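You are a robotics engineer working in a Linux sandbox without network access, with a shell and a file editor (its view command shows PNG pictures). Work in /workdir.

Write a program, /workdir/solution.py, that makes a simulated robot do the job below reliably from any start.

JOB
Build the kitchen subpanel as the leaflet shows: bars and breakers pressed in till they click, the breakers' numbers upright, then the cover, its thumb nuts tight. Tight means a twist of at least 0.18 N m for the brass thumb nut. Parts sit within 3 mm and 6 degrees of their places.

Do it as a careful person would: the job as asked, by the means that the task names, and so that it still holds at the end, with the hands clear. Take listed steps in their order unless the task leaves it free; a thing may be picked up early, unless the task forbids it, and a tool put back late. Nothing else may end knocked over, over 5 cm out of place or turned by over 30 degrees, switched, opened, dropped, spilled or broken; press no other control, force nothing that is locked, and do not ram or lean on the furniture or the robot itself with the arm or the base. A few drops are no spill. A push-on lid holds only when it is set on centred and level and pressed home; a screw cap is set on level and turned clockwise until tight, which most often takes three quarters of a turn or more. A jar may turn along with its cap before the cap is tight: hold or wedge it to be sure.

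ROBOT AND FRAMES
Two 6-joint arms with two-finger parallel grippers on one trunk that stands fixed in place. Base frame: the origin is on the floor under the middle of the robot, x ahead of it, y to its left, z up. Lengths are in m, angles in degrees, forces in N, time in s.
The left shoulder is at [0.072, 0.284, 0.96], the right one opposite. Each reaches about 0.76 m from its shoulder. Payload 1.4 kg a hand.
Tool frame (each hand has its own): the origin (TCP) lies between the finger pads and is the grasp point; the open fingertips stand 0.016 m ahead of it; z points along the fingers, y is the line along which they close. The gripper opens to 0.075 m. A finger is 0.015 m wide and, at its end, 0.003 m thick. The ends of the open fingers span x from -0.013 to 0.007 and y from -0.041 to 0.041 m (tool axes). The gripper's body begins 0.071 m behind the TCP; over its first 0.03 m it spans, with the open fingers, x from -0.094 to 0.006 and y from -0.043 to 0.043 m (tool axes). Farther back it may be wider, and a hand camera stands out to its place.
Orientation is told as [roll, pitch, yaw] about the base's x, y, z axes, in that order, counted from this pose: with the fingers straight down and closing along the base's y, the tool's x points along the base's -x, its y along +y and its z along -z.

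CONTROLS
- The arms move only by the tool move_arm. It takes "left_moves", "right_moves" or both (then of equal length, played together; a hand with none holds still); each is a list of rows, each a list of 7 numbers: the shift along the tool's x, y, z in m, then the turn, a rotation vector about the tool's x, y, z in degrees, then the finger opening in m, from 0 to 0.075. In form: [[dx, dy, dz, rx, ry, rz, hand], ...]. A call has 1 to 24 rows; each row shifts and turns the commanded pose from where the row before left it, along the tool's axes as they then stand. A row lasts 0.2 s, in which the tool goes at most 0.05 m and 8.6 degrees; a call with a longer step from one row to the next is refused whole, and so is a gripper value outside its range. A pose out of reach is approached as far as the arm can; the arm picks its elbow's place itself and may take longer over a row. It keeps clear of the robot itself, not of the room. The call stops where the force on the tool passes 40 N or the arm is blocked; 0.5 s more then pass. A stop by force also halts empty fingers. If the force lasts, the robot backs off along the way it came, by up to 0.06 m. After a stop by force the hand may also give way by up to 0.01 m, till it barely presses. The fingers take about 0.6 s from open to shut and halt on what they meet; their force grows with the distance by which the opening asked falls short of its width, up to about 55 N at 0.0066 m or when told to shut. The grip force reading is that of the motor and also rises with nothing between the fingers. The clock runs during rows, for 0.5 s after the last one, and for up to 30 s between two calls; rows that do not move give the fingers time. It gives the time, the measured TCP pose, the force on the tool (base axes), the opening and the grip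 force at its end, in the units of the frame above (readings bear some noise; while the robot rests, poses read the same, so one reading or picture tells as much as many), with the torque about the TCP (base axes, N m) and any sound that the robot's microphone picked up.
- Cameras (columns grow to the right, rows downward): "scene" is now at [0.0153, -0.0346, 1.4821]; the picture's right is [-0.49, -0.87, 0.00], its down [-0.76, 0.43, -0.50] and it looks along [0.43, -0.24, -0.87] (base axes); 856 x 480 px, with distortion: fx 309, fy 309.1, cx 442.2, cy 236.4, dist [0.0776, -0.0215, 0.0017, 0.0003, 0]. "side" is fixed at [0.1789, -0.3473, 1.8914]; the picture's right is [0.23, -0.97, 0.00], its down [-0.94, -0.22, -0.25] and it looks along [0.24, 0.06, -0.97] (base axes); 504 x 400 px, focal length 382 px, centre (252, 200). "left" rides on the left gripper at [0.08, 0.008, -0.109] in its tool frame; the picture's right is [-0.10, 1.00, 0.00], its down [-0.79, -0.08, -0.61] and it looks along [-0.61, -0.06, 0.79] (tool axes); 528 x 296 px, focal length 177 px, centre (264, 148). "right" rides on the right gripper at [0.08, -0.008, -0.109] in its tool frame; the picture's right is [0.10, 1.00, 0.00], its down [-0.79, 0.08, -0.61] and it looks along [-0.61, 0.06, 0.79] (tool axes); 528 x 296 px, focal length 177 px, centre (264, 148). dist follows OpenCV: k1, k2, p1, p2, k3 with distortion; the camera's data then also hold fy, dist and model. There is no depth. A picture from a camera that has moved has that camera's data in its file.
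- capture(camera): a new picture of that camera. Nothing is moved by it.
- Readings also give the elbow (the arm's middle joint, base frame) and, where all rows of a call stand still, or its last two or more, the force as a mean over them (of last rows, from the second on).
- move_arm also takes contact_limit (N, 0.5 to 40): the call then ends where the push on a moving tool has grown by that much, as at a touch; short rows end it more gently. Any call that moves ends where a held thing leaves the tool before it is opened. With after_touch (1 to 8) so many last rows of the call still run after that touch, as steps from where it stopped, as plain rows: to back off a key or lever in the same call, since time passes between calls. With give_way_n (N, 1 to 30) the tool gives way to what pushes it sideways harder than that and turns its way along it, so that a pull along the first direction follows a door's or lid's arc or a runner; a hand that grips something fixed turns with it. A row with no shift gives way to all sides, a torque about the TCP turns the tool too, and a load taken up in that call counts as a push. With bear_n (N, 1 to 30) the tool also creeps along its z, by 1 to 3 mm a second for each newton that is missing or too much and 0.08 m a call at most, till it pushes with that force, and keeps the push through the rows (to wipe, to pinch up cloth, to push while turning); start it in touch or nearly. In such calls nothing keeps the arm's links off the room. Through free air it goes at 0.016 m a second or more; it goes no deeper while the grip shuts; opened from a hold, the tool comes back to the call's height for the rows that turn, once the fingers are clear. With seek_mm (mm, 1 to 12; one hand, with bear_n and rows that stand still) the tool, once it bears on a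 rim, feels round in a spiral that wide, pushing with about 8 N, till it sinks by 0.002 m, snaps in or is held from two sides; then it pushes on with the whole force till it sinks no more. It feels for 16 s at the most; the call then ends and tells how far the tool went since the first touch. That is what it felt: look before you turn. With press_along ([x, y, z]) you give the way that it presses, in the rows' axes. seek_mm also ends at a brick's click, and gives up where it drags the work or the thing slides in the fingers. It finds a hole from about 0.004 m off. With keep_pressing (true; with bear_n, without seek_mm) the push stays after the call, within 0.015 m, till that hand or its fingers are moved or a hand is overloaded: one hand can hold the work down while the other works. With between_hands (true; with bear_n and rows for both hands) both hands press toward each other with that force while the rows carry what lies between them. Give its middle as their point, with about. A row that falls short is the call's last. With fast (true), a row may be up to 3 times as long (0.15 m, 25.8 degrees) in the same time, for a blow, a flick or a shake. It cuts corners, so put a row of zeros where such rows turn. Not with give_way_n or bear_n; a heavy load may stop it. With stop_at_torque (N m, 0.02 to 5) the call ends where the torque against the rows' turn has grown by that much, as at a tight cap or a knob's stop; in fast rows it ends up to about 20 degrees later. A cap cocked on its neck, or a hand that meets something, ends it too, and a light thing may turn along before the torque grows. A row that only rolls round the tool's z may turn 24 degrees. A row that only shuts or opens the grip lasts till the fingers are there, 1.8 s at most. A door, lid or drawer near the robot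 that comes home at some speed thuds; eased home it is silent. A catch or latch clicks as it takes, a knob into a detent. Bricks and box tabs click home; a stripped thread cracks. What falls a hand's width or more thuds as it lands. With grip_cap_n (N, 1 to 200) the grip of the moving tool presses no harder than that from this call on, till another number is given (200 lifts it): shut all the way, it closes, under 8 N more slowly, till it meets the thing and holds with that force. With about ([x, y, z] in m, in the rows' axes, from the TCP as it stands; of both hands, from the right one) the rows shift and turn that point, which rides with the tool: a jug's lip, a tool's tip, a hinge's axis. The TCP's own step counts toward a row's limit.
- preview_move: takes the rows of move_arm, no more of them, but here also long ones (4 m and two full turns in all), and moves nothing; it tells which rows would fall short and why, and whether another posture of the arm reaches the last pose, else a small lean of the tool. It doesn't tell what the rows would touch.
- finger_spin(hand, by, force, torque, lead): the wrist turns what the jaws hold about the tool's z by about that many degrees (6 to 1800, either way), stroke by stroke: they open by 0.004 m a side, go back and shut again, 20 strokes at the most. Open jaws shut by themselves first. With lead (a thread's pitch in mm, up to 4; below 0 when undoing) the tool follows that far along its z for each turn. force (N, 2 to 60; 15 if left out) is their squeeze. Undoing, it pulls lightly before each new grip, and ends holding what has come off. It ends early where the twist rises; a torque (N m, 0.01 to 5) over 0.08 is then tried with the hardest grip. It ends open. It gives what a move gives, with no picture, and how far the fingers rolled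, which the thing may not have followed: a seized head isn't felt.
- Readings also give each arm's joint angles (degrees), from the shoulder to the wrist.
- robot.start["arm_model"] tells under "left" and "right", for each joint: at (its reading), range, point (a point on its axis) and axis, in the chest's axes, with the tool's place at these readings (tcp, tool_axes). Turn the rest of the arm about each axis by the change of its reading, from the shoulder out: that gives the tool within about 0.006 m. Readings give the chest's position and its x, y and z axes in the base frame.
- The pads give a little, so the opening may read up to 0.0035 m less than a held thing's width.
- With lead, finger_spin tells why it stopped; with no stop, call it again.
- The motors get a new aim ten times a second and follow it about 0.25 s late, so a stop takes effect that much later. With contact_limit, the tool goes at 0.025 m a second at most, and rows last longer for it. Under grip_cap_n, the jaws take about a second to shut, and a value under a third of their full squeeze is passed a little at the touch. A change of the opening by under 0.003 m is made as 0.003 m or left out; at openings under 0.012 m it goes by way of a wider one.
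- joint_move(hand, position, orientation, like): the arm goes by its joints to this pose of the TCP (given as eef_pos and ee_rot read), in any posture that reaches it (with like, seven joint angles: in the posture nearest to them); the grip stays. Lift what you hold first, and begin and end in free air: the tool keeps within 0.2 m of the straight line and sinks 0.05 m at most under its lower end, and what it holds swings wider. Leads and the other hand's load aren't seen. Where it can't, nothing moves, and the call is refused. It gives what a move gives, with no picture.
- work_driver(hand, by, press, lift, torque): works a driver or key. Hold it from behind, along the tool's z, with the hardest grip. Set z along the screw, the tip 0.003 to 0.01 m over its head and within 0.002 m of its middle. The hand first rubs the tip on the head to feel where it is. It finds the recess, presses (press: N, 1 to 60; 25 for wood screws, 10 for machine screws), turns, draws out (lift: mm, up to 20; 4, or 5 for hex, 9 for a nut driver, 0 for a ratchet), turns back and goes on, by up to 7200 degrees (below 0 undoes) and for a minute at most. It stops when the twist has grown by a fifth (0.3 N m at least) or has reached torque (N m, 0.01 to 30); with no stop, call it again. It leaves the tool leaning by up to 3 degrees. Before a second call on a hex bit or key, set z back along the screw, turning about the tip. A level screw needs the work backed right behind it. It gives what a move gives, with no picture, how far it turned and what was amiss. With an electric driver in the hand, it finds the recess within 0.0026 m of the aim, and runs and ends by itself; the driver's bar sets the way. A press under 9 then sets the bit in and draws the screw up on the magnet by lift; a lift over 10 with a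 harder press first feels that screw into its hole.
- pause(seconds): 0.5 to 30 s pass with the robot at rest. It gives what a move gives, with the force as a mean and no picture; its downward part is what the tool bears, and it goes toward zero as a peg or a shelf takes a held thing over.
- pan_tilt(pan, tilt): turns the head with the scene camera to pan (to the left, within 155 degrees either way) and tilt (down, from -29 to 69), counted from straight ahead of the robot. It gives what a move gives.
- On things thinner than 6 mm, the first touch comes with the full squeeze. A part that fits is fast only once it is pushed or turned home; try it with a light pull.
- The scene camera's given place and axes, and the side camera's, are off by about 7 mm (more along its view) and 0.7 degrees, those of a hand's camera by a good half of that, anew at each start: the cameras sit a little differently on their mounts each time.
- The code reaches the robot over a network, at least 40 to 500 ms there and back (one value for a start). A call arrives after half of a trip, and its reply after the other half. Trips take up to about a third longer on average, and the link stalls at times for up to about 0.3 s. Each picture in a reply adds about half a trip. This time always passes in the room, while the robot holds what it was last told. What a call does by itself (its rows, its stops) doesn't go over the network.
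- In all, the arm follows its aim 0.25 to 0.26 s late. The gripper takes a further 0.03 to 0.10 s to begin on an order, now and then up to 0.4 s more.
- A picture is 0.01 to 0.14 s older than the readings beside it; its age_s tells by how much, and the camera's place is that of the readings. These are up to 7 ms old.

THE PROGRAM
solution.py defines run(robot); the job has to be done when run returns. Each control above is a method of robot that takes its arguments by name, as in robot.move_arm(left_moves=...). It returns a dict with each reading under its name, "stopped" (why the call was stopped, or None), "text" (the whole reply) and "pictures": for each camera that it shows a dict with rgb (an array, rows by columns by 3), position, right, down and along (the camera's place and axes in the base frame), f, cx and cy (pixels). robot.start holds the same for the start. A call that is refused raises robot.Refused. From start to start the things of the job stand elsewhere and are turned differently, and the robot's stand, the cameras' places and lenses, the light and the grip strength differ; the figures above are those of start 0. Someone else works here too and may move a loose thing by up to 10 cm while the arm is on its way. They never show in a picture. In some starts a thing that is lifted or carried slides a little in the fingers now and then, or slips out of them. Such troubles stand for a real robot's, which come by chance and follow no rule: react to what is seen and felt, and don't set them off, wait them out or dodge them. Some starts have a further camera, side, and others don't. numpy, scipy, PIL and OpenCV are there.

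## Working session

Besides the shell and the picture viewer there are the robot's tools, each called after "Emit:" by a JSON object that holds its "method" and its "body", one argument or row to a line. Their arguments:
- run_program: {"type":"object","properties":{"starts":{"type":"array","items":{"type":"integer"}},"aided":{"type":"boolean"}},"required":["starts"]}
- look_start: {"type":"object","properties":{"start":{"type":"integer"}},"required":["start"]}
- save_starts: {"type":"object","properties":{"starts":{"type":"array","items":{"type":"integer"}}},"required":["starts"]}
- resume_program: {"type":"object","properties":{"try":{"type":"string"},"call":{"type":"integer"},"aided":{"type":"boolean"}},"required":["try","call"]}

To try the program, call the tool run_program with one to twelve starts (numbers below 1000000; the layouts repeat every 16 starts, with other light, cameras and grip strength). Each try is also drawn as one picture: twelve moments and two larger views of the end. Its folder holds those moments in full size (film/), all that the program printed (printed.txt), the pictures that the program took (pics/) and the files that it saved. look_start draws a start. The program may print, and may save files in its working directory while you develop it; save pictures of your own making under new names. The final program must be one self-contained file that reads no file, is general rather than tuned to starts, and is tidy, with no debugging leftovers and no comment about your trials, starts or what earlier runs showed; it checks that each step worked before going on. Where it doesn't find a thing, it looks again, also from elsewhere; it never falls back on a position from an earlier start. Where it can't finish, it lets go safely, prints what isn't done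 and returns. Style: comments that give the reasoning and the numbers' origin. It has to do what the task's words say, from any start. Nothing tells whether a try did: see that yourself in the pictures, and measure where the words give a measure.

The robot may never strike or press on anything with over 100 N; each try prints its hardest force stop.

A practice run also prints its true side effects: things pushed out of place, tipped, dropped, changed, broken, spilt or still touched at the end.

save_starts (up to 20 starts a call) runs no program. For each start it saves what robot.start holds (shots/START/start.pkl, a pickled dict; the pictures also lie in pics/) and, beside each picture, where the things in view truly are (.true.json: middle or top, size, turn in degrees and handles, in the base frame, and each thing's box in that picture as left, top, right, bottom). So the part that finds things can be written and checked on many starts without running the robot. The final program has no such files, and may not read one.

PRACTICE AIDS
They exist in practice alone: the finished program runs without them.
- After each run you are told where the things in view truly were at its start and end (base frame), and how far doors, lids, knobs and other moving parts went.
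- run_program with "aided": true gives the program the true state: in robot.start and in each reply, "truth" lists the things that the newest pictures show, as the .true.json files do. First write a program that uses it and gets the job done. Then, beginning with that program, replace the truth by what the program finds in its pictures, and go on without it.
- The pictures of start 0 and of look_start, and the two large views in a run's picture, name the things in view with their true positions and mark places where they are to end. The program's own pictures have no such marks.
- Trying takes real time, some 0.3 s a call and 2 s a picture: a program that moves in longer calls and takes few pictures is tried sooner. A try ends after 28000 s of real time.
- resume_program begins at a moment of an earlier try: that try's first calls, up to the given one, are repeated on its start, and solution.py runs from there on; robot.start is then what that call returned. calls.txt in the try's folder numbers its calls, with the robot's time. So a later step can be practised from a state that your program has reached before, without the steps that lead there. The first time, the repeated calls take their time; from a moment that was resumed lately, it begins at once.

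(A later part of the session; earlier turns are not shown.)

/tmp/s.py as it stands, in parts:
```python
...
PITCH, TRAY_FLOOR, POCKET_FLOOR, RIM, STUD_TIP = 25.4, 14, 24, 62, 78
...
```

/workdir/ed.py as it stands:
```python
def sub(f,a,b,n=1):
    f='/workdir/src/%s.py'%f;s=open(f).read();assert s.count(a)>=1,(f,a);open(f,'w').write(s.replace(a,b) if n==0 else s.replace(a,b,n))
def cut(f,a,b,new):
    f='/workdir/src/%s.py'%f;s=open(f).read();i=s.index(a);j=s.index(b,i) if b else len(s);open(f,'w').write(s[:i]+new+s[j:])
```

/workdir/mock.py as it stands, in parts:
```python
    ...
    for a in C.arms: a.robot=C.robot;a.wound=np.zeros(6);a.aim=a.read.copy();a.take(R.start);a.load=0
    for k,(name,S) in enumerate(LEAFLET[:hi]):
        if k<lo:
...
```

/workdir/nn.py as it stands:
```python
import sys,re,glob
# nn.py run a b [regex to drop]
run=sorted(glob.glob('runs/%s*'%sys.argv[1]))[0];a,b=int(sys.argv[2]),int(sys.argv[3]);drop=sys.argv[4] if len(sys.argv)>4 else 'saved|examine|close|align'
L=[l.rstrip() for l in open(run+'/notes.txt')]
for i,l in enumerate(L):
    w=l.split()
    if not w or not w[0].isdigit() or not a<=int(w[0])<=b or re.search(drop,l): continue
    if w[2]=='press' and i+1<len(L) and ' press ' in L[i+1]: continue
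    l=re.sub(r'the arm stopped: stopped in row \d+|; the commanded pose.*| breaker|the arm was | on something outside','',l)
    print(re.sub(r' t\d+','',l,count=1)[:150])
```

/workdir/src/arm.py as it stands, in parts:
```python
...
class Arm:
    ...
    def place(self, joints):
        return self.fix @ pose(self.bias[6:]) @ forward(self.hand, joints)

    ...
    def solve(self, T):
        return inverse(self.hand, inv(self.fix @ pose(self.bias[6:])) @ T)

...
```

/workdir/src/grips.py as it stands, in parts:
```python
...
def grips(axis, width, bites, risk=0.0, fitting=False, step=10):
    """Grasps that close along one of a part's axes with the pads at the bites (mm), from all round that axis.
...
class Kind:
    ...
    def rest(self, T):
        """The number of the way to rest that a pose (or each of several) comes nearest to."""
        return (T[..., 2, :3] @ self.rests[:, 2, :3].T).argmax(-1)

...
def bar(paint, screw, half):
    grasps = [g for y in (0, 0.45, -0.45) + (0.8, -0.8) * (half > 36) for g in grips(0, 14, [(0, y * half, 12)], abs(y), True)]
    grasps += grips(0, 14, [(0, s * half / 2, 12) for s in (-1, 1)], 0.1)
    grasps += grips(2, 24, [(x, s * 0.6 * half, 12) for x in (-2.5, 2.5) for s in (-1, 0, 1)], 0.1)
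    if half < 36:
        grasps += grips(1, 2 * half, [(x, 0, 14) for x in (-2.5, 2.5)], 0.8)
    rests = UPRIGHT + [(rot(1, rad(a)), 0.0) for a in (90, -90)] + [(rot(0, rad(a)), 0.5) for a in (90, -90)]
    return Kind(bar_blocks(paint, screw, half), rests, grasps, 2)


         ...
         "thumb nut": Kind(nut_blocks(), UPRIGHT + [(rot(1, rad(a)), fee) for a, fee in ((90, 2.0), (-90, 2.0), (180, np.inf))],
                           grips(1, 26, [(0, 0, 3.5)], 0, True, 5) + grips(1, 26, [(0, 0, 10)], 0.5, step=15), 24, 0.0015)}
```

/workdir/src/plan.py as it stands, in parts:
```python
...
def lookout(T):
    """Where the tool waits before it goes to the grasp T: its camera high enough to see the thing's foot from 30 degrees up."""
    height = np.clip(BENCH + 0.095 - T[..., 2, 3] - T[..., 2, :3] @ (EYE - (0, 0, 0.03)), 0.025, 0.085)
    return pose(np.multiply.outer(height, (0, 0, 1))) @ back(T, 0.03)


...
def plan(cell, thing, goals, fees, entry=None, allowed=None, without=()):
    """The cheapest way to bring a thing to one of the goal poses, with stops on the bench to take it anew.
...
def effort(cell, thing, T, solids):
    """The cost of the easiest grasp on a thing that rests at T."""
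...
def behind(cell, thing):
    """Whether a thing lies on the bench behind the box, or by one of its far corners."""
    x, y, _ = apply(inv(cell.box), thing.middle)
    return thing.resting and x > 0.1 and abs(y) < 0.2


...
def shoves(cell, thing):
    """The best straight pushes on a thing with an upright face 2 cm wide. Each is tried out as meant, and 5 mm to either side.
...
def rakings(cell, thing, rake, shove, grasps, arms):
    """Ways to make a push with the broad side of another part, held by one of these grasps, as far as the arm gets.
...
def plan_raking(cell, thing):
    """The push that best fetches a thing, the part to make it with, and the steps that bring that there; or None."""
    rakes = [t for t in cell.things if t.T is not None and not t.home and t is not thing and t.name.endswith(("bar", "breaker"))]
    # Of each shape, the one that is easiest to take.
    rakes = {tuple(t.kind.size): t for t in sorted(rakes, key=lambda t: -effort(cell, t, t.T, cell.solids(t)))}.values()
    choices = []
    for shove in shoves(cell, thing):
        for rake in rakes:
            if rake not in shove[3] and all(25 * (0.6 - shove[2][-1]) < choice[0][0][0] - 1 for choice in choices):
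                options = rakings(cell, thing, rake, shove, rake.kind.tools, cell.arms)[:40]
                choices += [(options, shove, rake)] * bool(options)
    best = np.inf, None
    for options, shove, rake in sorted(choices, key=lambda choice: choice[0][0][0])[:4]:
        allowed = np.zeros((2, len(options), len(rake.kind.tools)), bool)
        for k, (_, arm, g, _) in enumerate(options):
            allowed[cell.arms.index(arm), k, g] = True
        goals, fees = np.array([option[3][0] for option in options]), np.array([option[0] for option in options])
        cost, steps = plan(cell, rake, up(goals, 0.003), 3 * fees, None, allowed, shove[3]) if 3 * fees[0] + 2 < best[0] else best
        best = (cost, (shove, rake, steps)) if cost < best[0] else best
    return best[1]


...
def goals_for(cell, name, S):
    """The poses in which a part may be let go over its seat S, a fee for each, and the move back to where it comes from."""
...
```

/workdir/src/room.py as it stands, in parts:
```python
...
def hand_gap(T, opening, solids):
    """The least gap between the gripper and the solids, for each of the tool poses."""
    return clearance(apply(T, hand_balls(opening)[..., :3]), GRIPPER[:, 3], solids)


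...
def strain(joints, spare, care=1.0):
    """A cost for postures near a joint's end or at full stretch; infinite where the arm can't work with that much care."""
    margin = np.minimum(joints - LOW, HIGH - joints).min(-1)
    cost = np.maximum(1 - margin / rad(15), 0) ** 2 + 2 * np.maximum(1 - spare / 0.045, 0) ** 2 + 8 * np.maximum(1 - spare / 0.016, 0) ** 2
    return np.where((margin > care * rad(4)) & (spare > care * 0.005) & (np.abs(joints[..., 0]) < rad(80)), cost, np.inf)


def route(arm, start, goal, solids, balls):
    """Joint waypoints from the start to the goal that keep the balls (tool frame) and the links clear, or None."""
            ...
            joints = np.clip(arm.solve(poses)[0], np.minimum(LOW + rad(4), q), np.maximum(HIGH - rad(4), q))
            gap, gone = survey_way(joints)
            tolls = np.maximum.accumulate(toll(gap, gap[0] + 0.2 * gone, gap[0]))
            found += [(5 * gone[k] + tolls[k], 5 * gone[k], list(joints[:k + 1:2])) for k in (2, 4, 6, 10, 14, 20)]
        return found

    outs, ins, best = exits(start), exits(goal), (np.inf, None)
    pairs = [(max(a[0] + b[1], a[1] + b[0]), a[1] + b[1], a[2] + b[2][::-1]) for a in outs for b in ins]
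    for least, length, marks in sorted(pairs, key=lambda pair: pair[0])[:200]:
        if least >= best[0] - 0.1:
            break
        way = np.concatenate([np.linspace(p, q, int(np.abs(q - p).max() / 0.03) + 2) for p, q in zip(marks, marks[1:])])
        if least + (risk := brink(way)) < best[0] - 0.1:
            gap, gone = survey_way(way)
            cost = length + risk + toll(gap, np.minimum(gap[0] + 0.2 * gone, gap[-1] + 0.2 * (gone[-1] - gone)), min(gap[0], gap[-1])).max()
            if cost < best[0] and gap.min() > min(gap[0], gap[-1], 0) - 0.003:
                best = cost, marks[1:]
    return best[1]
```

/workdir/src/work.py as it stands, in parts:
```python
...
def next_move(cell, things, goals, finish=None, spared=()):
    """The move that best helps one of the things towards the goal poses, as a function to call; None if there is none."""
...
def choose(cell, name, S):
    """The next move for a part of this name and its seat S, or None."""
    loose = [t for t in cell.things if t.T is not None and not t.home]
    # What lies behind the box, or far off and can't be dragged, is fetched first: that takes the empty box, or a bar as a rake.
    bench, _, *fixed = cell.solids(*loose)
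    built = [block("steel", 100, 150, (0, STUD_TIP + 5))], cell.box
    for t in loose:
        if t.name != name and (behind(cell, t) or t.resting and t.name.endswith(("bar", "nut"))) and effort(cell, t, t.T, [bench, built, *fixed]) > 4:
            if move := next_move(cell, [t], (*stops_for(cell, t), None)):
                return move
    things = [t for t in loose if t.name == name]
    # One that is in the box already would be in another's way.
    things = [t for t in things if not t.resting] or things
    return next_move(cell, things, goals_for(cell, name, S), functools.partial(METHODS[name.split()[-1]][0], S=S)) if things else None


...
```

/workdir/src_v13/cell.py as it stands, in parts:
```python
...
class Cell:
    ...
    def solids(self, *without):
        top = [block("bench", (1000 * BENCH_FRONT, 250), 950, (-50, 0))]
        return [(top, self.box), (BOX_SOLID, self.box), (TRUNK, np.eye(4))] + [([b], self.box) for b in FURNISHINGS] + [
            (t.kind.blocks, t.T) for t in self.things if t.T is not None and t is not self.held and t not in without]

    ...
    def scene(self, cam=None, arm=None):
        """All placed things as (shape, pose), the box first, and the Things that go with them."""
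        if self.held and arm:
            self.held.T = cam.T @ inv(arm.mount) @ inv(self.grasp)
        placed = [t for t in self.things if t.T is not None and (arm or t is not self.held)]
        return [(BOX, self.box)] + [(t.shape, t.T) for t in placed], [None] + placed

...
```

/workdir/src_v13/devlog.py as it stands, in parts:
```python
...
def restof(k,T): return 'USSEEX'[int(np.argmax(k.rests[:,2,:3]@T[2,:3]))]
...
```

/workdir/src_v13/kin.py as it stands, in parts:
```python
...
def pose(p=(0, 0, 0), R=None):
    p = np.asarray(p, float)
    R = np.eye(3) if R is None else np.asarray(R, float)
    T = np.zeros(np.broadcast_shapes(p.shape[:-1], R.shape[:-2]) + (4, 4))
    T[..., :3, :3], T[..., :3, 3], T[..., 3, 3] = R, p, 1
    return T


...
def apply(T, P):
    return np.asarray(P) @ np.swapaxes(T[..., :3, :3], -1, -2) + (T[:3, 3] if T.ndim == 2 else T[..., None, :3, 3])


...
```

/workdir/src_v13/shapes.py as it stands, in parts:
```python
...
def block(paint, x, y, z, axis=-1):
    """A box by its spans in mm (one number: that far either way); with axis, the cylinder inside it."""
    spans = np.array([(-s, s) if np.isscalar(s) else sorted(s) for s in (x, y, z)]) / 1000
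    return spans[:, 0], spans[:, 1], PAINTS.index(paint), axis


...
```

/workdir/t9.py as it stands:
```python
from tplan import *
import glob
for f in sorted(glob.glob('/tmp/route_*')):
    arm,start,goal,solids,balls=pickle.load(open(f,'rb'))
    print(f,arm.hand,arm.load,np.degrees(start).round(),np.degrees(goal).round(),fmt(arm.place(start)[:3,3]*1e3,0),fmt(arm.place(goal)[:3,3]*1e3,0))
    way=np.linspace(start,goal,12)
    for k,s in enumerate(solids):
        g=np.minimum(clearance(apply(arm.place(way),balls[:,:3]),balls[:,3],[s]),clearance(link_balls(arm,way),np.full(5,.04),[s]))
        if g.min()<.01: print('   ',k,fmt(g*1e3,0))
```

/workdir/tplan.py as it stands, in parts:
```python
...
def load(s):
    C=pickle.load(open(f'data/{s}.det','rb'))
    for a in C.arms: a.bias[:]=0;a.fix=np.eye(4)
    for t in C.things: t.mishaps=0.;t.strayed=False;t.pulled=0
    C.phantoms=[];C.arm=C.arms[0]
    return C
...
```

```bash
cd /workdir; python - <<'EOF'
from ed import *
cut('work','    # What lies behind the box, or far off','            if move := next_move(cell, [t]','''    # What lies behind the box, or far off and can't be dragged, is fetched first: that takes the empty box, or a bar as a rake.
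    bench, _, *fixed = cell.solids(*loose)
    built = [block("steel", 100, 150, (0, STUD_TIP + 5))], cell.box
    for t in loose:
        urgent = t.name != name and (behind(cell, t) or t.resting and t.name.endswith(("bar", "nut")))
        if urgent and effort(cell, t, t.T, [bench, built, *fixed] if behind(cell, t) else [bench]) > 4:
''')
sub('room','''    for least, length, marks in sorted(pairs, key=lambda pair: pair[0])[:200]:
        if least >= best[0] - 0.1:
''','''    for k, (least, length, marks) in enumerate(sorted(pairs, key=lambda pair: pair[0])):
        # The longer the search has gone on, the less is asked of the way.
        if least + 0.1 + (k / 150) ** 2 >= best[0]:
''')
EOF
cat >> t9.py <<'EOF'
    t0=time.time();r=route(arm,start,goal,solids,balls);print('%.2fs'%(time.time()-t0),[fmt(arm.place(q)[:3,3]*1e3,0) for q in r])
EOF
python t9.py | grep "s \["; rm -f /tmp/route_*
(timeout 560 python mock.py 0:17 1 6 14 0 > o1.txt 2>&1 &) ; timeout 560 python mock.py 0:17 2 8 3 7 > o2.txt 2>&1; sleep 15; cut -c1-200 o1.txt o2.txt
```

```text
4.02s ['[440 189 842]', '[440 189 867]', '[439 188 892]', '[435 181 917]', '[432 174 942]', '[427 166 967]', '[422 156 992]', '[431 -510 832]', '[431 -510 807]', '[431 -510 782]']
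4.13s ['[381 78 826]', '[381 78 851]', '[381 78 876]', '[381 78 901]', '[377 71 926]', '[381 -520 914]', '[381 -520 889]', '[381 -520 864]', '[381 -520 839]', '[381 -520 814]', '[381 -520 789]']
4.77s ['[378 77 826]', '[378 77 851]', '[378 77 876]', '[378 77 901]', '[375 72 926]', '[381 -520 914]', '[381 -520 889]', '[381 -520 864]', '[381 -520 839]', '[381 -520 814]', '[381 -520 789]']
   37 rake over 10.4 [166 -79] [-41 -237]
   39 rake down 10.4 [166 -79] [-41 -237]
1 calls 1530 t 2846 cpu 119
   38 rake over 12.0 [148 -173] [-125 -82]
   40 rake down 12.0 [148 -173] [-125 -82]
   387 drag red breaker 0.4 right [698 -381] [0 -135]
   538 drag blue breaker 0.4 right [722 -271] [-117 -68]
6 calls 1242 t 2153 cpu 102
14 calls 1286 t 2213 cpu 85
   23 rake over 10.3 [143 -103] [-48 -142]
   24 rake down 10.3 [143 -103] [-48 -142]
   129 NO MOVE neutral bar 1
   129 NO MOVE neutral bar 1
   129 NO MOVE neutral bar 1
   129 NO MOVE neutral bar 1
  FAILED 2 neutral bar
   368 drag blue breaker 0.2 right [547 -605] [-15 26]
0 calls 1297 t 2394 cpu 121
   360 rake over 11.2 [115 -192] [-115 -36]
   361 rake down 11.2 [115 -192] [-115 -36]
   512 drag blue breaker 0.2 right [645 -495] [0 45]
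2 calls 1344 t 2453 cpu 84
   36 rake over 12.1 [157 -63] [-3 -180]
   37 rake down 12.1 [157 -63] [-3 -180]
   57 drag red breaker 0.2 right [628 -380] [-105 0]
   72 rake over 13.3 [145 -244] [-140 -113]
   74 rake down 13.3 [145 -244] [-140 -113]
   453 drag red breaker 0.4 right [732 -454] [-22 39]
8 calls 1463 t 2360 cpu 121
   23 rake over 6.8 [185 6] [-34 -238]
   24 rake down 6.8 [185 6] [-34 -238]
   174 drag red breaker 0.4 right [713 -402] [22 -39]
   564 drag blue breaker 0.2 right [611 -538] [-91 52]
3 calls 1522 t 2691 cpu 107
   38 rake over 13.1 [146 -181] [-148 -23]
   39 rake down 13.1 [146 -181] [-148 -23]
   393 drag red breaker 0.0 right [435 -291] [30 0]
   692 drag white breaker 0.2 right [663 -294] [0 30]
7 calls 1249 t 2157 cpu 101
```

```bash
cd /workdir; V=1 DUMP=/tmp/m0.pk timeout 500 python mock.py 0:3 0 2>&1 | grep -v "watch\|worked\|press\|landed\|seated\|close\|down \[\|raked\|gripped\|carry" | cut -c1-200
cat > t9.py <<'EOF'
from tplan import *
C=pickle.load(open(sys.argv[1],'rb'))
print(C.box[:2,3])
for t in C.things: print(t.name,t.home,restof(t.kind,t.T),fmt(apply(inv(C.box),t.middle)[:2]*1e3,0),'yaw %.0f'%np.degrees(np.arctan2(-t.T[0,1],t.T[1,1])))
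t=next(t for t in C.things if t.name=='neutral bar' and not t.home)
print('effort',effort(C,t,t.T,C.solids(t)),effort(C,t,t.T,C.solids(*C.things)),effort(C,t,t.T,C.solids()[:1]))
for sh in shoves(C,t):
    print(fmt(sh[0][:2],2),fmt(sh[2]*1e3,0),fmt((sh[1][-1]-sh[1][0])[:2]*1e3,0),[o.name for o in sh[3]],[(r.name,len(rakings(C,t,r,sh,r.kind.tools,C.arms))) for r in {r.name:r for r in C.things if not r.home and r.name in('green breaker','red breaker')}.values()])
EOF
python t9.py /tmp/m0.pk
```

```text
   0 raking thumb nut [0 5 22 76 174 220] [0.02 -1.00] []
   0 plan ground bar S[348 -105]-rz50/40-E-rx50/50-E
   23 rake over 10.3 [143 -103] [-48 -142]
   24 rake down 10.3 [143 -103] [-48 -142]
   41 next ground bar 3.6 0.1
   41 plan ground bar E[464 -10]-rx80/16-U
   78 fingertip cost 5.0 [-2 0 24] 5
   86 next neutral bar 1.5 0.0
   86 plan neutral bar U[358 -642]-rx0/0-U
   121 fingertip cost 3.7 [-2 0 24] -15
   129 NO MOVE neutral bar 1
   129 NO MOVE neutral bar 1
   129 NO MOVE neutral bar 1
   129 NO MOVE neutral bar 1
  FAILED 2 neutral bar
0 calls 130 t 232 cpu 68
[ 0.5395 -0.1948]
cover False U [-23 325] yaw 95
green breaker False S [20 -269] yaw 174
red breaker False S [-212 -60] yaw -110
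red breaker False U [-89 -353] yaw 70
red breaker False U [-49 -173] yaw -164
blue breaker False U [-171 -372] yaw 6
blue breaker False U [-102 -265] yaw 17
blue breaker False S [30 -393] yaw 39
white breaker False S [146 -336] yaw 30
white breaker False S [-110 4] yaw -90
ground bar True U [68 0] yaw -0
neutral bar False S [-1 171] yaw -87
neutral bar True U [-68 58] yaw -0
thumb nut False U [-190 173] yaw 131
thumb nut False U [-135 138] yaw -148
thumb nut False U [-207 -173] yaw 28
thumb nut False U [87 -244] yaw -169
effort inf 1.0652343511581421 0.11838176528219209
[-0.68 0.74] [0 29 77 121 138] [-106 55] [] [('green breaker', 0), ('red breaker', 0)]
[-0.89 0.46] [0 27 75 120 138] [-106 55] [] [('green breaker', 0), ('red breaker', 0)]
[-0.99 0.13] [0 25 73 118 137] [-106 55] [] [('green breaker', 0), ('red breaker', 0)]
[-0.98 -0.22] [0 12 45 87 121 132] [-149 19] [] [('green breaker', 0), ('red breaker', 0)]
[-0.79 0.61] [0 31 84 128] [-71 55] [] [('green breaker', 0), ('red breaker', 0)]
[-0.95 0.30] [0 33 86 128] [-71 55] [] [('green breaker', 0), ('red breaker', 0)]
[-0.92 -0.38] [0 13 36 82 114 116] [-150 -7] [] [('green breaker', 0), ('red breaker', 0)]
[-0.04 1.00] [0 18 68 91 113] [-46 111] [] [('green breaker', 0), ('red breaker', 0)]
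[-1.00 -0.04] [0 27 64 109 110 108 106 105 105 107 112] [-286 90] [] [('green breaker', 0), ('red breaker', 0)]
[-0.38 0.92] [0 34 92 108] [-61 66] [] [('green breaker', 0), ('red breaker', 0)]
```

```bash
cd /workdir; python ev.py 045_start112 0 330 | cut -c1-600; cat >> t9.py <<'EOF'
for o in C.things:
    if o is not t and not o.home:
        e=effort(C,t,t.T,C.solids(t,o))
        if np.isfinite(e): print('without',o.name,fmt(apply(inv(C.box),o.middle)[:2]*1e3,0),e)
S=C.box@LEAFLET[2][1]
print(plan(C,t,*goals_for(C,t.name,S))[0])
EOF
python t9.py /tmp/m0.pk | tail -3; python - <<'EOF'
import json,glob
for s in (0,16,112):
  for f in glob.glob(f'/workdir/shots/{s}/pics/*scene.true.json'):
    d=json.load(open(f));d=d if isinstance(d,list) else d.get('things',d)
    for t in d:
        if 'bar' in str(t.get('name')) or 'cover' in str(t.get('name')): print(s,{k:t[k] for k in t if k not in('box','handles')})
EOF
```

```text
045_start112 42:GRSlz20/70Erx50/50E d 61:GRErx50/50E 71:rake[144-103][-50-173] d 104:drag 116:GRErz50/52E 124:rake[148-175][-175-42] d 157:GRErx70/25U P10* 191:NEUry40/40Urx0/0U d 208:NEUrx0/0U P24* 244:NOMOVEx4 312:FAILED 312:GRSrz60/30Ery40/50Ury20/20U d 

[-0.38 0.92] [0 34 92 108] [-61 66] [] [('green breaker', 0), ('red breaker', 0)]
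without cover [-23 325] 1.0652343511581421
inf
0 {'name': 'grey subpanel cover', 'centre': [0.526, 0.125, 0.74], 'size': [0.3, 0.2, 0.02], 'yaw': 6.0, 'tilt': 0, 'foot_top_z': [0.73, 0.75]}
0 {'name': 'short neutral bar', 'centre': [0.549, -0.029, 0.737], 'size': [0.07, 0.014, 0.024], 'yaw': 3.0, 'tilt': 90, 'foot_top_z': [0.73, 0.744]}
0 {'name': 'short neutral bar', 'centre': [0.423, -0.206, 0.742], 'size': [0.07, 0.014, 0.024], 'yaw': -86.0, 'tilt': 0, 'foot_top_z': [0.73, 0.754]}
0 {'name': 'long brass ground bar', 'centre': [0.358, -0.111, 0.737], 'size': [0.1, 0.014, 0.024], 'yaw': -171.0, 'tilt': 90, 'foot_top_z': [0.73, 0.744]}
```

```bash
cd /workdir; python nn.py 045_start112 185 312 'watch|worked|press|landed|seated|down|raked' | cut -c1-200 | head -40; cat e52.py | head -80
```

```text
191 saved ground bar cpu 81 rss 311
191 saved neutral bar cpu 81 rss 311
191 next neutral bar 3.9 0.8
191 plan neutral bar U[428 -195]-ry40/40-U-rx0/0-U
194 examine neutral bar [0.02 -0.78 0.17] [0.87 0.45 0.45] [2123] 0 True [1 -0 0 0 0 -0] lead 0.25
194 close located 813 0.68 [0.1 0.6 0.8] [0.1 -1.2 -0.2]
198 gripped [-2.8 0.1 1.2 -0.1 -0.4 -0.0] w 69.0 of 70.0, open 75 [-15 -1 18]
199 carry to 0 0.0
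208 saved neutral bar cpu 86 rss 311
208 next neutral bar 1.5 0.0
208 plan neutral bar U[409 -323]-rx0/0-U
211 examine neutral bar [1.66 0.41 0.46 0.45] [0.87 0.37 0.35 0.30] [983] 0 True [1 1 0 0 0 0] lead 0.25
211 close located 1038 0.74 [0.6 -0.3 -1.7] [-0.0 0.0 -0.0]
216 gripped [-0.6 -0.2 -0.1 -0.0 -0.1 0.0] w 12.9 of 14.0, open 34 [0 0 20]
217 carry to 1 0.0
232 saved neutral bar cpu 94 rss 311
232 fingertip cost 3.8 [-2 0 24] -10
244 saved neutral bar cpu 95 rss 311
244 saved neutral bar cpu 95 rss 311
244 NO MOVE neutral bar 1
261 find neutral bar True 4 [-2 183 7 71 -68 71]
261 saved neutral bar cpu 107 rss 311
261 NO MOVE neutral bar 1
278 find neutral bar True 4 [-2 183 7 67 71 -67]
278 saved neutral bar cpu 119 rss 311
278 NO MOVE neutral bar 1
295 find neutral bar True 4 [-2 183 7 67 71 -67]
295 saved neutral bar cpu 131 rss 311
295 NO MOVE neutral bar 1
312 find neutral bar True 4 [-2 183 7 67 71 -67]
312 saved neutral bar cpu 143 rss 311
312 2 neutral bar FAILED
312 saved green cpu 149 rss 311
312 next green 5.9 0.2
312 plan green S[696 -463]-rz60/30-E-ry40/50-U-ry20/20-U
from ed import *
# widest: never an opening that collides
sub('work','''    gaps = [hand_gap(np.array(tools), opening, cell.solids(thing)[1:]).min() for opening in openings]
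    return openings[np.argmax(np.minimum(gaps, 0.004) + 0.3 * openings)]''','''    gaps = np.array([hand_gap(np.array(tools), opening, cell.solids(thing)[1:]).min() for opening in openings])
    return openings[np.argmax(np.minimum(gaps, 0.004) + 0.3 * openings - 10 * np.maximum(0.001 - gaps, 0))]''')
# stale aim
sub('arm','''            if self.width < self.load - 0.004:
                raise''','''            if self.width < self.load - 0.004:
                self.aim = self.read
                raise''')
sub('arm','''        pieces = self.rows(np.array(aims), shift, 8.3).astype(int) + 1
        T = forward(self.hand, np.concatenate([aims[:1]] + [np.linspace(a, b, n + 1)[1:] for a, b, n in zip(aims, aims[1:], pieces)]))
''','''        for limits in ((shift, 8.3), (0.0495, 8.55)):
            pieces = self.rows(np.array(aims), *limits).astype(int) + 1
            aims = np.concatenate([aims[:1]] + [np.linspace(a, b, n + 1)[1:] for a, b, n in zip(aims, aims[1:], pieces)])
        T = forward(self.hand, aims)
''')
sub('work','''            with contextlib.suppress(Setback):
                step(cell)''','''            with contextlib.suppress(Setback, cell.robot.Refused):
                step(cell)''')
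sub('work','''    except Setback as setback:
        print("Stopped:", setback)''','''    except (Setback, robot.Refused) as setback:
        print("Stopped:", setback)''')
# tilted bar
sub('work','''def fit_bar(cell, arm, thing, S):''','''def stand_up(cell, arm, S):
    """Lets a tilted bar drop between the barely opened fingers, and tips it onto its foot with the near one."""
    cell.held.T, cell.held = S, None
    arm.grip(0.018)
    arm.grip(0.028)
    tool = arm.tool()
    tip = apply(tool, (0, -0.014 * np.sign(tool[:3, 1] @ S[:3, 0]), 0.015))
    # The fingertip stops 2 mm short of the upright bar's face; the hand leans on a little, for the sake of its reach.
    end = pose(apply(S, (-0.009, apply(inv(S), tip)[1], 0.017)), expm(-rad(4) * S[:3, 1])) @ pose(-tip) @ tool
    arm.line(end, speed=0.025, touch=True)
    note("stood up", mmd(offset(end, arm.tool())), fmt(apply(inv(S), tip) * 1e3), "spare %.0f" % (arm.solve(up(end, 0.012))[1] * 1e3))  #dev
    arm.line(up(end, 0.012), lookout(end), speed=0.06)


def fit_bar(cell, arm, thing, S):''')
sub('work','''            return let_go(cell, arm, S)
        arm.line(arm.over(goal @ cell.grasp, 0.014, cell.foot))''','''            return (stand_up if tilted else let_go)(cell, arm, S)
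        arm.line(arm.over(goal @ cell.grasp, 0.014, cell.foot))''')
# commit to plans
cut('work','def transfer(','def by_pull(','''def transfer(cell, thing, steps, finish):
    """Carries out a plan as long as it holds. In its last step the held thing goes to the function finish, if there is one."""
    note("plan", thing.name, desc(thing, steps))  #dev
    thing.T = steps[0][2]
    for left, (arm, g, start, goal) in enumerate(steps, 1 - len(steps)):
        try:
            if thing.T is None or moved(thing.T, start) or not take(cell, arm, thing, g):
                return
            # Each use makes a grasp a little dearer, so that plans can't go round in a circle.
            thing.blame(g, 0.1)
            if left or finish is None:
                put_down(cell, arm, goal)
            else:
                finish(cell, arm, thing)
        except Setback:
            thing.blame(g, 1.5)
            raise


''')
# grope
sub('search','''def judge(cell, arm, cam, thing, poses, shift=0.004, turn=4):
    """Fits a thing's edges to a picture from each of the poses.

    Returns the fitted poses, their merits, and whether the picture bears each out by both colours and edges."""''','''def judge(cell, arm, cam, thing, poses, shift=0.004, turn=4, colours=1.0):
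    """Fits a thing's edges to a picture from each of the poses.

    Returns the fitted poses, their merits (the colours weighted so), and whether both colours and edges bear each out."""''')
sub('search','''    return np.array(found), gains / (areas.max() + 1) + shares, (areas > 150) & (shares > 0.3) & (gains / (areas + 1) + 2 * shares > 1.1)
''','''    # A bar has so many edges that up to half of them find a match in a wrong pose.
    least = [0.56 if "bar" in thing.name and not thing.kind.resting(T) else 0.3 for T in found]
    borne = (areas > 150) & (shares > least) & (gains / (areas + 1) + 2 * shares > 1.1)
    return np.array(found), colours * gains / (areas.max() + 1) + shares, borne


def alight(cell, cam, thing, T):
    """The nearest pose along the line of sight at which a thing at T comes to touch: one picture hardly tells its distance."""
```

View /workdir/start0/pics/000_side.png

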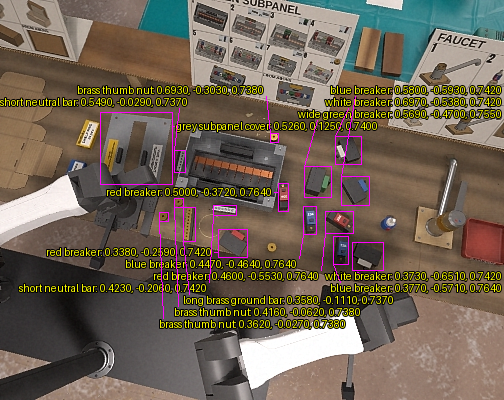

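```bash
cd /workdir; cat src/parts.py | sed -n 1,51p; grep -n "remoteness" -B3 -A12 e5[34].py | head -60; ls -d runs/*_start{0,16,32,112} 2>/dev/null | tr '\n' ' '
```

```text
from hand import *

# The box, measured in close pictures (mm). Its frame: middle of its foot, x away from the robot, y to the left.
PITCH, TRAY_FLOOR, POCKET_FLOOR, RIM, STUD_TIP = 25.4, 14, 24, 62, 78
STUDS = [(x, y) for x in (82, -82) for y in (132, -132)]
POCKETS = [(68, 0, 50), (-68, 58, 35), (-68, -58, 35)]  # middle, and half the length of its bar


def box_blocks():
    blocks = frame("steel", 100, 150, (0, RIM), 3)
    blocks += [block("floor", 97, 147, (0, 3)), block("black", 43, 131.6, (3, TRAY_FLOOR))]
    blocks += frame("black", 43, 131.6, (TRAY_FLOOR, 17.5), 4.4) + frame("black", 43, 131.6, (17.5, 20.3), 0.6)
    for x, y in STUDS:
        sx, sy = np.sign(x), np.sign(y)
        blocks += [block("steel", (67 * sx, 97 * sx), (117 * sy, 147 * sy), (RIM - 2, RIM)), disc("tin", x, y, 2.8, (RIM, STUD_TIP))]
    for x, y, half in POCKETS:
        xs, ys = (x - 10.8, x + 10.8), (y - half - 4, y + half + 4)
        blocks += [block("black", xs, ys, (3, POCKET_FLOOR))]
        blocks += frame("black", xs, ys, (POCKET_FLOOR, 24.6), 3.3) + frame("black", xs, ys, (24.6, 27.5), 0.6)
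    blocks += [block("copper", (3.8, 24.2), 125.4, (TRAY_FLOOR, TRAY_FLOOR + 0.3))]
    return blocks + [block("copper", 22.5, (y - 0.8, y + 0.8), (TRAY_FLOOR, 26.7)) for y in (np.arange(10) - 4.5) * PITCH]


BOX = Shape(box_blocks(), 0.004)
NOSE = 61  # the height of a breaker's coloured top


def breaker_blocks(paint, poles):
    """A breaker in its own frame: middle of its foot, x from the toggle towards the number."""
    half, toggle = poles * PITCH / 2 - 0.4, 5.3 + (poles - 1) * PITCH / 2
    return [block("body", 38, half, (0, 45)), block(paint, 20, half, (45, NOSE)), block("black", (-12.8, -5.6), toggle, (NOSE, 69))] + [
        disc("brass", -29, (k - (poles - 1) / 2) * PITCH, 3.5, (45, 45.5)) for k in range(poles)]


def bar_blocks(paint, screw, half):
    """A bar along y, with a screw on top and a hole across every 10 mm."""
    ys = np.arange(10 - half, half, 10)
    return [block("black", 7, half, (0, 7.8)), block(paint, 7, half, (7.8, 24))] + [disc(screw, 0, y, 3.4, (24, 26)) for y in ys] + [
        block("hole", 7.1, (y - 2.1, y + 2.1), (13.7, 17.9), 0) for y in ys]


def cover_blocks():
    blocks = [block("steel", (22.3 * s, 100 * s), 150, (0, 2)) for s in (-1, 1)]
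    blocks += [block("steel", 22.3, (128.7 * s, 150 * s), (0, 2)) for s in (-1, 1)]
    blocks += [block("body", (34.5 * s, 45.5 * s), 24.5, (2, 19.5)) for s in (-1, 1)]
    blocks += [block("yellow", (58, 88), 55, (2, 2.1)), block("white", (-88, -58), 55, (2, 2.1))]
    return blocks + [disc("bench", x, y, 3.8, (2, 2.1)) for x, y in STUDS]


def nut_blocks():
    return [disc("nut", 0, 0, 8, (0, 3.6)), disc("nut", 0, 0, 13, (3.6, 15)), *[disc("hole", 0, 0, 3.3, (z, z + 0.1)) for z in (-0.1, 15)]]
e53.py-67-    return np.concatenate(stops)[gaps > 0.007], tolls[gaps > 0.007]''','''    tolls, stops = 0.6 * (1 - gaps / 0.03) + np.repeat(kind.fees, len(stops[0])), np.concatenate(stops)
e53.py-68-    tolls += 15 * np.maximum(BENCH_FRONT + 0.12 - (inv(cell.box) @ stops)[:, 0, 3], 0)
e53.py-69-    return stops[gaps > 0.007], tolls[gaps > 0.007]''')
e53.py:70:# remoteness
e53.py-71-sub('plan','''    """How far a part at each of these poses has yet to be pushed: out from behind the box, off the back edge, and to an arm."""''',
e53.py-72-'''    """How far a part at each of these poses has yet to be pushed: from behind and beside the box, off the back edge, to an arm."""''')
e53.py-73-sub('plan','''    return reach + 1.5 * (x > 0.1) * np.maximum(0.23 - np.abs(y), 0) + 2 * np.maximum(x - 0.17, 0)''',
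e53.py-74-'''    aside = np.hypot(np.maximum(np.abs(x) - 0.1, 0), np.maximum(np.abs(y) - 0.15, 0))
e53.py-75-    return reach + 1.5 * (x > 0.1) * np.maximum(0.23 - np.abs(y), 0) + 2 * np.maximum(x - 0.17, 0) + 3 * np.maximum(0.045 - aside, 0)''')
e53.py-76-# press
e53.py-77-sub('work','''    """Presses a part into its seat S with the fingertips on its top. Returns whether it has clicked."""
e53.py-78-    thing.T = S
e53.py-79-''','''    """Presses a part into its seat S with the fingertips on its top. Returns whether it has clicked.
e53.py-80-
e53.py-81-    One that turns out to stand askew is left so; one that is known to is pressed as the last resort."""
e53.py-82-    known, thing.T = [] if on_seat(thing, S) else [thing.T], S
runs/004_start0 runs/005_start0 runs/008_start0 runs/010_start0 runs/011_start0 runs/012_start0 runs/013_start0 runs/038_start16 runs/041_start32 runs/045_start112 
```

```bash
cd /workdir; cat > t9.py <<'EOF'
from tplan import *
C=pickle.load(open('/tmp/m0.pk','rb'))
t=next(t for t in C.things if t.name=='neutral bar' and not t.home)
cov=next(t for t in C.things if t.name=='cover')
kind=t.kind;g=np.nonzero(kind.clear[kind.rest(t.T)])[0]
rows=[]
for T in t.T@kind.turns:
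    tools=T@kind.tools[g];w=kind.widths[g];op=np.minimum(w+.008,.075)
    for a in C.arms:
        st=strain(*a.solve(tools))
        gb=hand_gap(tools,op,C.solids(*C.things)[1:]);gc=hand_gap(tools,op,[(cov.kind.blocks,cov.T)]);go=hand_gap(tools,op,C.solids(t,cov)[1:]);gl=hand_gap(lookout(tools),op,C.solids(t))
        for k in range(len(g)):
            if st[k]<9: rows.append((min(gb[k],gc[k]),a.hand,w[k]*1e3,st[k],gb[k]*1e3,gc[k]*1e3,go[k]*1e3,gl[k]*1e3,fmt(tools[k,:3,2],2),fmt(kind.tools[g[k]][:3,3]*1e3,0)))
for r in sorted(rows,key=lambda r:-r[0])[:14]: print(r[1],'w%.0f strain %.1f box %.1f cover %.1f all %.1f lookout %.1f'%r[2:8],*r[8:])
EOF
python t9.py
```

```text
left w70 strain 0.2 box -0.4 cover 11.9 all -0.4 lookout 27.2 [0.03 -0.64 -0.77] [-10 0 6]
left w70 strain 0.0 box 7.7 cover -0.7 all 7.7 lookout 30.0 [0.03 -0.77 -0.64] [-9 0 5]
left w70 strain 3.9 box -5.6 cover 30.0 all -5.6 lookout 21.8 [0.02 -0.50 -0.87] [-12 0 8]
left w24 strain 0.0 box -7.1 cover 30.0 all -7.1 lookout -2.3 [0.64 0.03 -0.77] [-10 -29 12]
right w24 strain 0.0 box -7.1 cover 30.0 all -7.1 lookout -2.3 [0.64 0.03 -0.77] [-10 -29 12]
left w24 strain 0.0 box -7.1 cover 30.0 all -7.1 lookout -1.3 [0.50 0.02 -0.87] [-12 -27 12]
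right w24 strain 0.0 box -7.1 cover 30.0 all -7.1 lookout -1.3 [0.50 0.02 -0.87] [-12 -27 12]
left w24 strain 0.0 box -7.7 cover 30.0 all -7.7 lookout -1.8 [0.64 0.03 -0.77] [-10 -8 12]
right w24 strain 0.0 box -7.7 cover 30.0 all -7.7 lookout -1.8 [0.64 0.03 -0.77] [-10 -8 12]
right w70 strain 1.0 box -7.7 cover 30.0 all -7.7 lookout 1.2 [-0.01 0.17 -0.98] [-14 0 15]
left w24 strain 0.0 box -7.8 cover 29.0 all -7.8 lookout 10.5 [0.77 0.03 -0.64] [-9 -9 12]
right w24 strain 0.0 box -7.8 cover 29.0 all -7.8 lookout 10.5 [0.77 0.03 -0.64] [-9 -9 12]
left w24 strain 2.6 box -8.0 cover 30.0 all -8.0 lookout -0.3 [0.34 0.02 -0.94] [-12 -26 12]
right w24 strain 0.0 box -8.0 cover 30.0 all -8.0 lookout -0.3 [0.34 0.02 -0.94] [-12 -26 12]
```

```bash
cd /workdir; python - <<'EOF'
from ed import *
cut('work','    # What lies behind the box, or far off','            if move := next_move(cell, [t]','''    # What lies behind the box, or badly and can't be dragged, is fetched first: that takes the empty box, or a bar as a rake.
    bench, box, *fixed = cell.solids(*[t for t in loose if t.name != "cover"])
    built = [block("steel", 100, 150, (0, STUD_TIP + 5))], cell.box
    for t in loose:
        urgent = t.name != name and (behind(cell, t) or t.resting and t.name.endswith(("bar", "nut")))
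        if urgent and effort(cell, t, t.T, [bench, built if behind(cell, t) else box, *fixed]) > 4:
''')
sub('grips','''[(x, 0, 14) for x in (-2.5, 2.5)], 0.8)''','''[(x, 0, 14) for x in (-2.5, 2.5)], 0.8, step=5)''')
EOF
(timeout 570 python mock.py 0:3 0 1 2 3 4 5 6 7 > o1.txt 2>&1 &) ; timeout 570 python mock.py 0:3 8 9 10 11 12 13 14 > o2.txt 2>&1; sleep 45; cut -c1-200 o1.txt o2.txt
```

```text
   23 rake over 10.3 [143 -103] [-48 -142]
   24 rake down 10.3 [143 -103] [-48 -142]
0 calls 218 t 380 cpu 28
   37 rake over 10.4 [166 -79] [-41 -237]
   39 rake down 10.4 [166 -79] [-41 -237]
1 calls 266 t 462 cpu 68
2 calls 147 t 267 cpu 17
   23 rake over 6.8 [185 6] [-34 -238]
   24 rake down 6.8 [185 6] [-34 -238]
   174 drag red breaker 0.4 right [713 -402] [22 -39]
3 calls 272 t 469 cpu 54
4 calls 175 t 311 cpu 20
   0 drag blue breaker 0.4 right [723 -188] [-75 0]
   45 rake over 8.7 [183 -74] [-38 -207]
   47 rake down 8.7 [183 -74] [-38 -207]
   82 rake over 8.7 [169 -107] [-94 -253]
   84 rake down 8.7 [169 -107] [-94 -253]
5 calls 268 t 468 cpu 88
   38 rake over 12.0 [148 -173] [-125 -82]
   40 rake down 12.0 [148 -173] [-125 -82]
6 calls 220 t 393 cpu 49
   38 rake over 13.1 [146 -181] [-148 -23]
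   39 rake down 13.1 [146 -181] [-148 -23]
7 calls 245 t 413 cpu 53
   36 rake over 12.1 [157 -63] [-3 -180]
   37 rake down 12.1 [157 -63] [-3 -180]
   57 drag red breaker 0.2 right [628 -380] [-105 0]
   72 rake over 13.3 [145 -244] [-140 -113]
   74 rake down 13.3 [145 -244] [-140 -113]
8 calls 286 t 493 cpu 72
   0 drag white breaker 0.3 right [650 -94] [-52 -30]
   9 drag red breaker 0.4 right [616 5] [90 -156]
   43 rake over 9.5 [132 -49] [20 -269]
   44 rake down 9.5 [132 -49] [20 -269]
9 calls 267 t 459 cpu 102
   0 drag green breaker 0.3 right [691 -337] [0 -60]
   33 rake over 10.2 [164 -115] [-96 -152]
   34 rake down 10.2 [164 -115] [-96 -152]
10 calls 198 t 352 cpu 34
   36 rake over 11.5 [169 -130] [-54 -140]
   37 rake down 11.5 [169 -130] [-54 -140]
   103 rake over 12.7 [107 -271] [-168 65]
   104 rake down 12.7 [107 -271] [-168 65]
11 calls 342 t 580 cpu 91
12 calls 181 t 331 cpu 23
   37 rake over 11.3 [140 -178] [-133 -121]
   38 rake down 11.3 [140 -178] [-133 -121]
13 calls 245 t 425 cpu 41
   25 rake over 13.3 [1 -176] [-86 -26]
   26 rake down 13.3 [1 -176] [-86 -26]
14 calls 210 t 378 cpu 28
```

```bash
cd /workdir; python - <<'EOF'
s=open('mock.py').read()
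s=s.replace("    for k,(name,S) in enumerate(LEAFLET[:hi]):","""    if os.environ.get('FLIP'):
        for k,t in enumerate([t for t in C.things if 'nut' in t.name]):
            t.T=pose((*t.T[:2,3],BENCH),rot(2,k*1.3+int(s)))@t.kind.rests[[1,3,2,0][k]];t.strayed=True
    for k,(name,S) in enumerate(LEAFLET[:hi]):""")
open('mock.py','w').write(s)
EOF
(V=1 FLIP=1 timeout 570 python mock.py 13:17 4 12 2>&1 | grep "plan\|SETB\|NO MOVE\|calls\|FAIL\|CRASH" > o1.txt &) ; V=1 FLIP=1 timeout 570 python mock.py 13:17 2 9 2>&1 | grep "plan\|SETB\|NO MOVE\|calls\|FAIL\|CRASH" > o2.txt; sleep 10; cut -c1-200 o1.txt o2.txt; cat sol_main.py
```

```text
   0 plan thumb nut U[404 -264]-ry40/40-U-ly40/40-U
   284 plan thumb nut S[361 37]-ry30/60-U
   424 plan thumb nut S[361 -17]-ly30/60-U
   563 CRASH thumb nut TypeError("ufunc 'bitwise_or' not supported for the input types, and the inputs could not be safely  choose:679 next_move:662 <genexpr>:662 by_rake:631 plan_raking:346 shoves:29
   565 CRASH thumb nut TypeError("ufunc 'bitwise_or' not supported for the input types, and the inputs could not be safely  choose:679 next_move:662 <genexpr>:662 by_rake:631 plan_raking:346 shoves:29
   567 CRASH thumb nut TypeError("ufunc 'bitwise_or' not supported for the input types, and the inputs could not be safely  choose:679 next_move:662 <genexpr>:662 by_rake:631 plan_raking:346 shoves:29
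    if not thing.resting or thing.name == "cover" or not (raking := plan_raking(cell, thing)):
  File "/workdir/src/plan.py", line 346, in plan_raking
  File "/workdir/src/plan.py", line 291, in shoves
    elif not install(C,name,C.box@S): print('  FAILED',k,name)
    note("CRASH", name, crashed(), loud=True); troubled = True  #dev
   0 plan thumb nut S[351 145]-ly40/50-U
   163 plan thumb nut U[322 88]-ry30/30-U
   425 plan thumb nut S[342 -45]-ly45/45-U
   511 CRASH thumb nut TypeError("ufunc 'bitwise_or' not supported for the input types, and the inputs could not be safely  choose:679 next_move:662 <genexpr>:662 by_rake:631 plan_raking:346 shoves:29
   513 CRASH thumb nut TypeError("ufunc 'bitwise_or' not supported for the input types, and the inputs could not be safely  choose:679 next_move:662 <genexpr>:662 by_rake:631 plan_raking:346 shoves:29
   515 CRASH thumb nut TypeError("ufunc 'bitwise_or' not supported for the input types, and the inputs could not be safely  choose:679 next_move:662 <genexpr>:662 by_rake:631 plan_raking:346 shoves:29
    if not thing.resting or thing.name == "cover" or not (raking := plan_raking(cell, thing)):
  File "/workdir/src/plan.py", line 346, in plan_raking
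  File "/workdir/src/plan.py", line 291, in shoves
    elif not install(C,name,C.box@S): print('  FAILED',k,name)
    note("CRASH", name, crashed(), loud=True); troubled = True  #dev
import sys,os,pickle,traceback
os.environ['OPENBLAS_NUM_THREADS']='1'
sys.path[:0]=['/workdir/src','/workdir']
from work import *
from tap import Tap
import json
def run(robot):
    cv2.setNumThreads(1)
    cfg=json.load(open('/workdir/cfg.json'))
    D.robot=robot=Tap(robot);robot.limit=cfg.get('minutes',999)*60
    try:
        if robot.start['t']>0: C=restore(robot,*cfg['resume'])
        else:
            C=Cell(robot);begin(C)
            note('missing',[t.name for t in C.things if t.T is None])
        bad=0;todo=list(next((v for x,y,v in cfg.get('special',[]) if np.hypot(C.box[0,3]-x,C.box[1,3]-y)<.022),cfg['seats']))
        for _ in range(24):
            left=[k for k in todo if any(np.allclose(S,C.box@LEAFLET[k][1]) for _,S in open_seats(C))]
            if not left or left[0]==12 and bad: break
            k=left[0];name,S=LEAFLET[k]
            if not install(C,name,C.box@S):
                note(k,name,'FAILED',loud=True);bad+=1;todo.remove(k)
                if C.held: stand_down(C)
                if bad>=cfg.get('stop',1) or k==12: break
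        stand_down(C);note('end',bad,'latched',C.robot.latched,loud=True)
    except TimeoutError: note('TIME',loud=True)
    except Exception: note(traceback.format_exc()[-600:],loud=True)
    save(C,'end')
```

```bash
cd /workdir; python - <<'EOF'
from ed import *
sub('plan','''    for shove in shoves(cell, thing):
        for rake in rakes:''','''    for shove in shoves(cell, thing) if rakes else ():
        for rake in rakes:''')
sub('grips','''grips(1, 26, [(0, 0, 10)], 0.5, step=15)''','''grips(1, 26, [(0, 0, z) for z in (4.5, 10)], 0.5)''')
EOF
(V=1 FLIP=1 timeout 570 python mock.py 13:17 4 12 2>&1 | grep "plan\|SETB\|NO MOVE\|calls\|FAIL\|CRASH" > o1.txt &) ; V=1 FLIP=1 timeout 570 python mock.py 13:17 2 9 2>&1 | grep "plan\|SETB\|NO MOVE\|calls\|FAIL\|CRASH" > o2.txt; sleep 10; cut -c1-200 o1.txt o2.txt
```

```text
   0 plan thumb nut S[351 145]-ly40/50-U
   131 plan thumb nut U[322 88]-ry30/30-U
   270 plan thumb nut S[342 -45]-ly45/45-U
   387 plan thumb nut E[342 -97]-ry50/40-S-ry45/45-U
2 calls 571 t 1119 cpu 19
   0 plan thumb nut U[280 462]-ly20/20-U
   93 plan thumb nut S[354 129]-ly42/50-U
   198 plan thumb nut S[494 72]-ry15/0-S-ly45/45-U
   493 plan thumb nut E[271 226]-ry50/40-S-ly45/45-U
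9 calls 598 t 1266 cpu 25
```

```bash
cd /workdir; cat o1.txt | cut -c1-150; cp -r src src_v14; echo '{"seats":[0,1,2,3,4,5,6,7,8,9,10,11,12,13,14,15,16],"stop":2,"minutes":140}' > cfg.json; cmp solution.py sol_main.py; pgrep -fa mock.py; df -h /workdir | tail -1; du -sh runs
```

```text
   0 plan thumb nut U[404 -264]-ry40/40-U-ly40/40-U
   303 plan thumb nut S[361 37]-ry30/60-U
   650 plan thumb nut S[361 -17]-ly30/60-U
   918 plan thumb nut E[360 -102]-ly60/30-S-ry45/45-U
4 calls 1068 t 2244 cpu 35
   0 plan thumb nut U[322 136]-ly40/40-U
   126 plan thumb nut S[336 -171]-ry40/50-U-ry35/35-U
   318 plan thumb nut S[368 61]-ly10/10-S-ly45/45-U
   424 plan thumb nut E[384 -148]-ry60/30-S-ry45/45-U
12 calls 522 t 926 cpu 31
/dev/vda        252G   12G   70G  14% /
8.8G	runs
```

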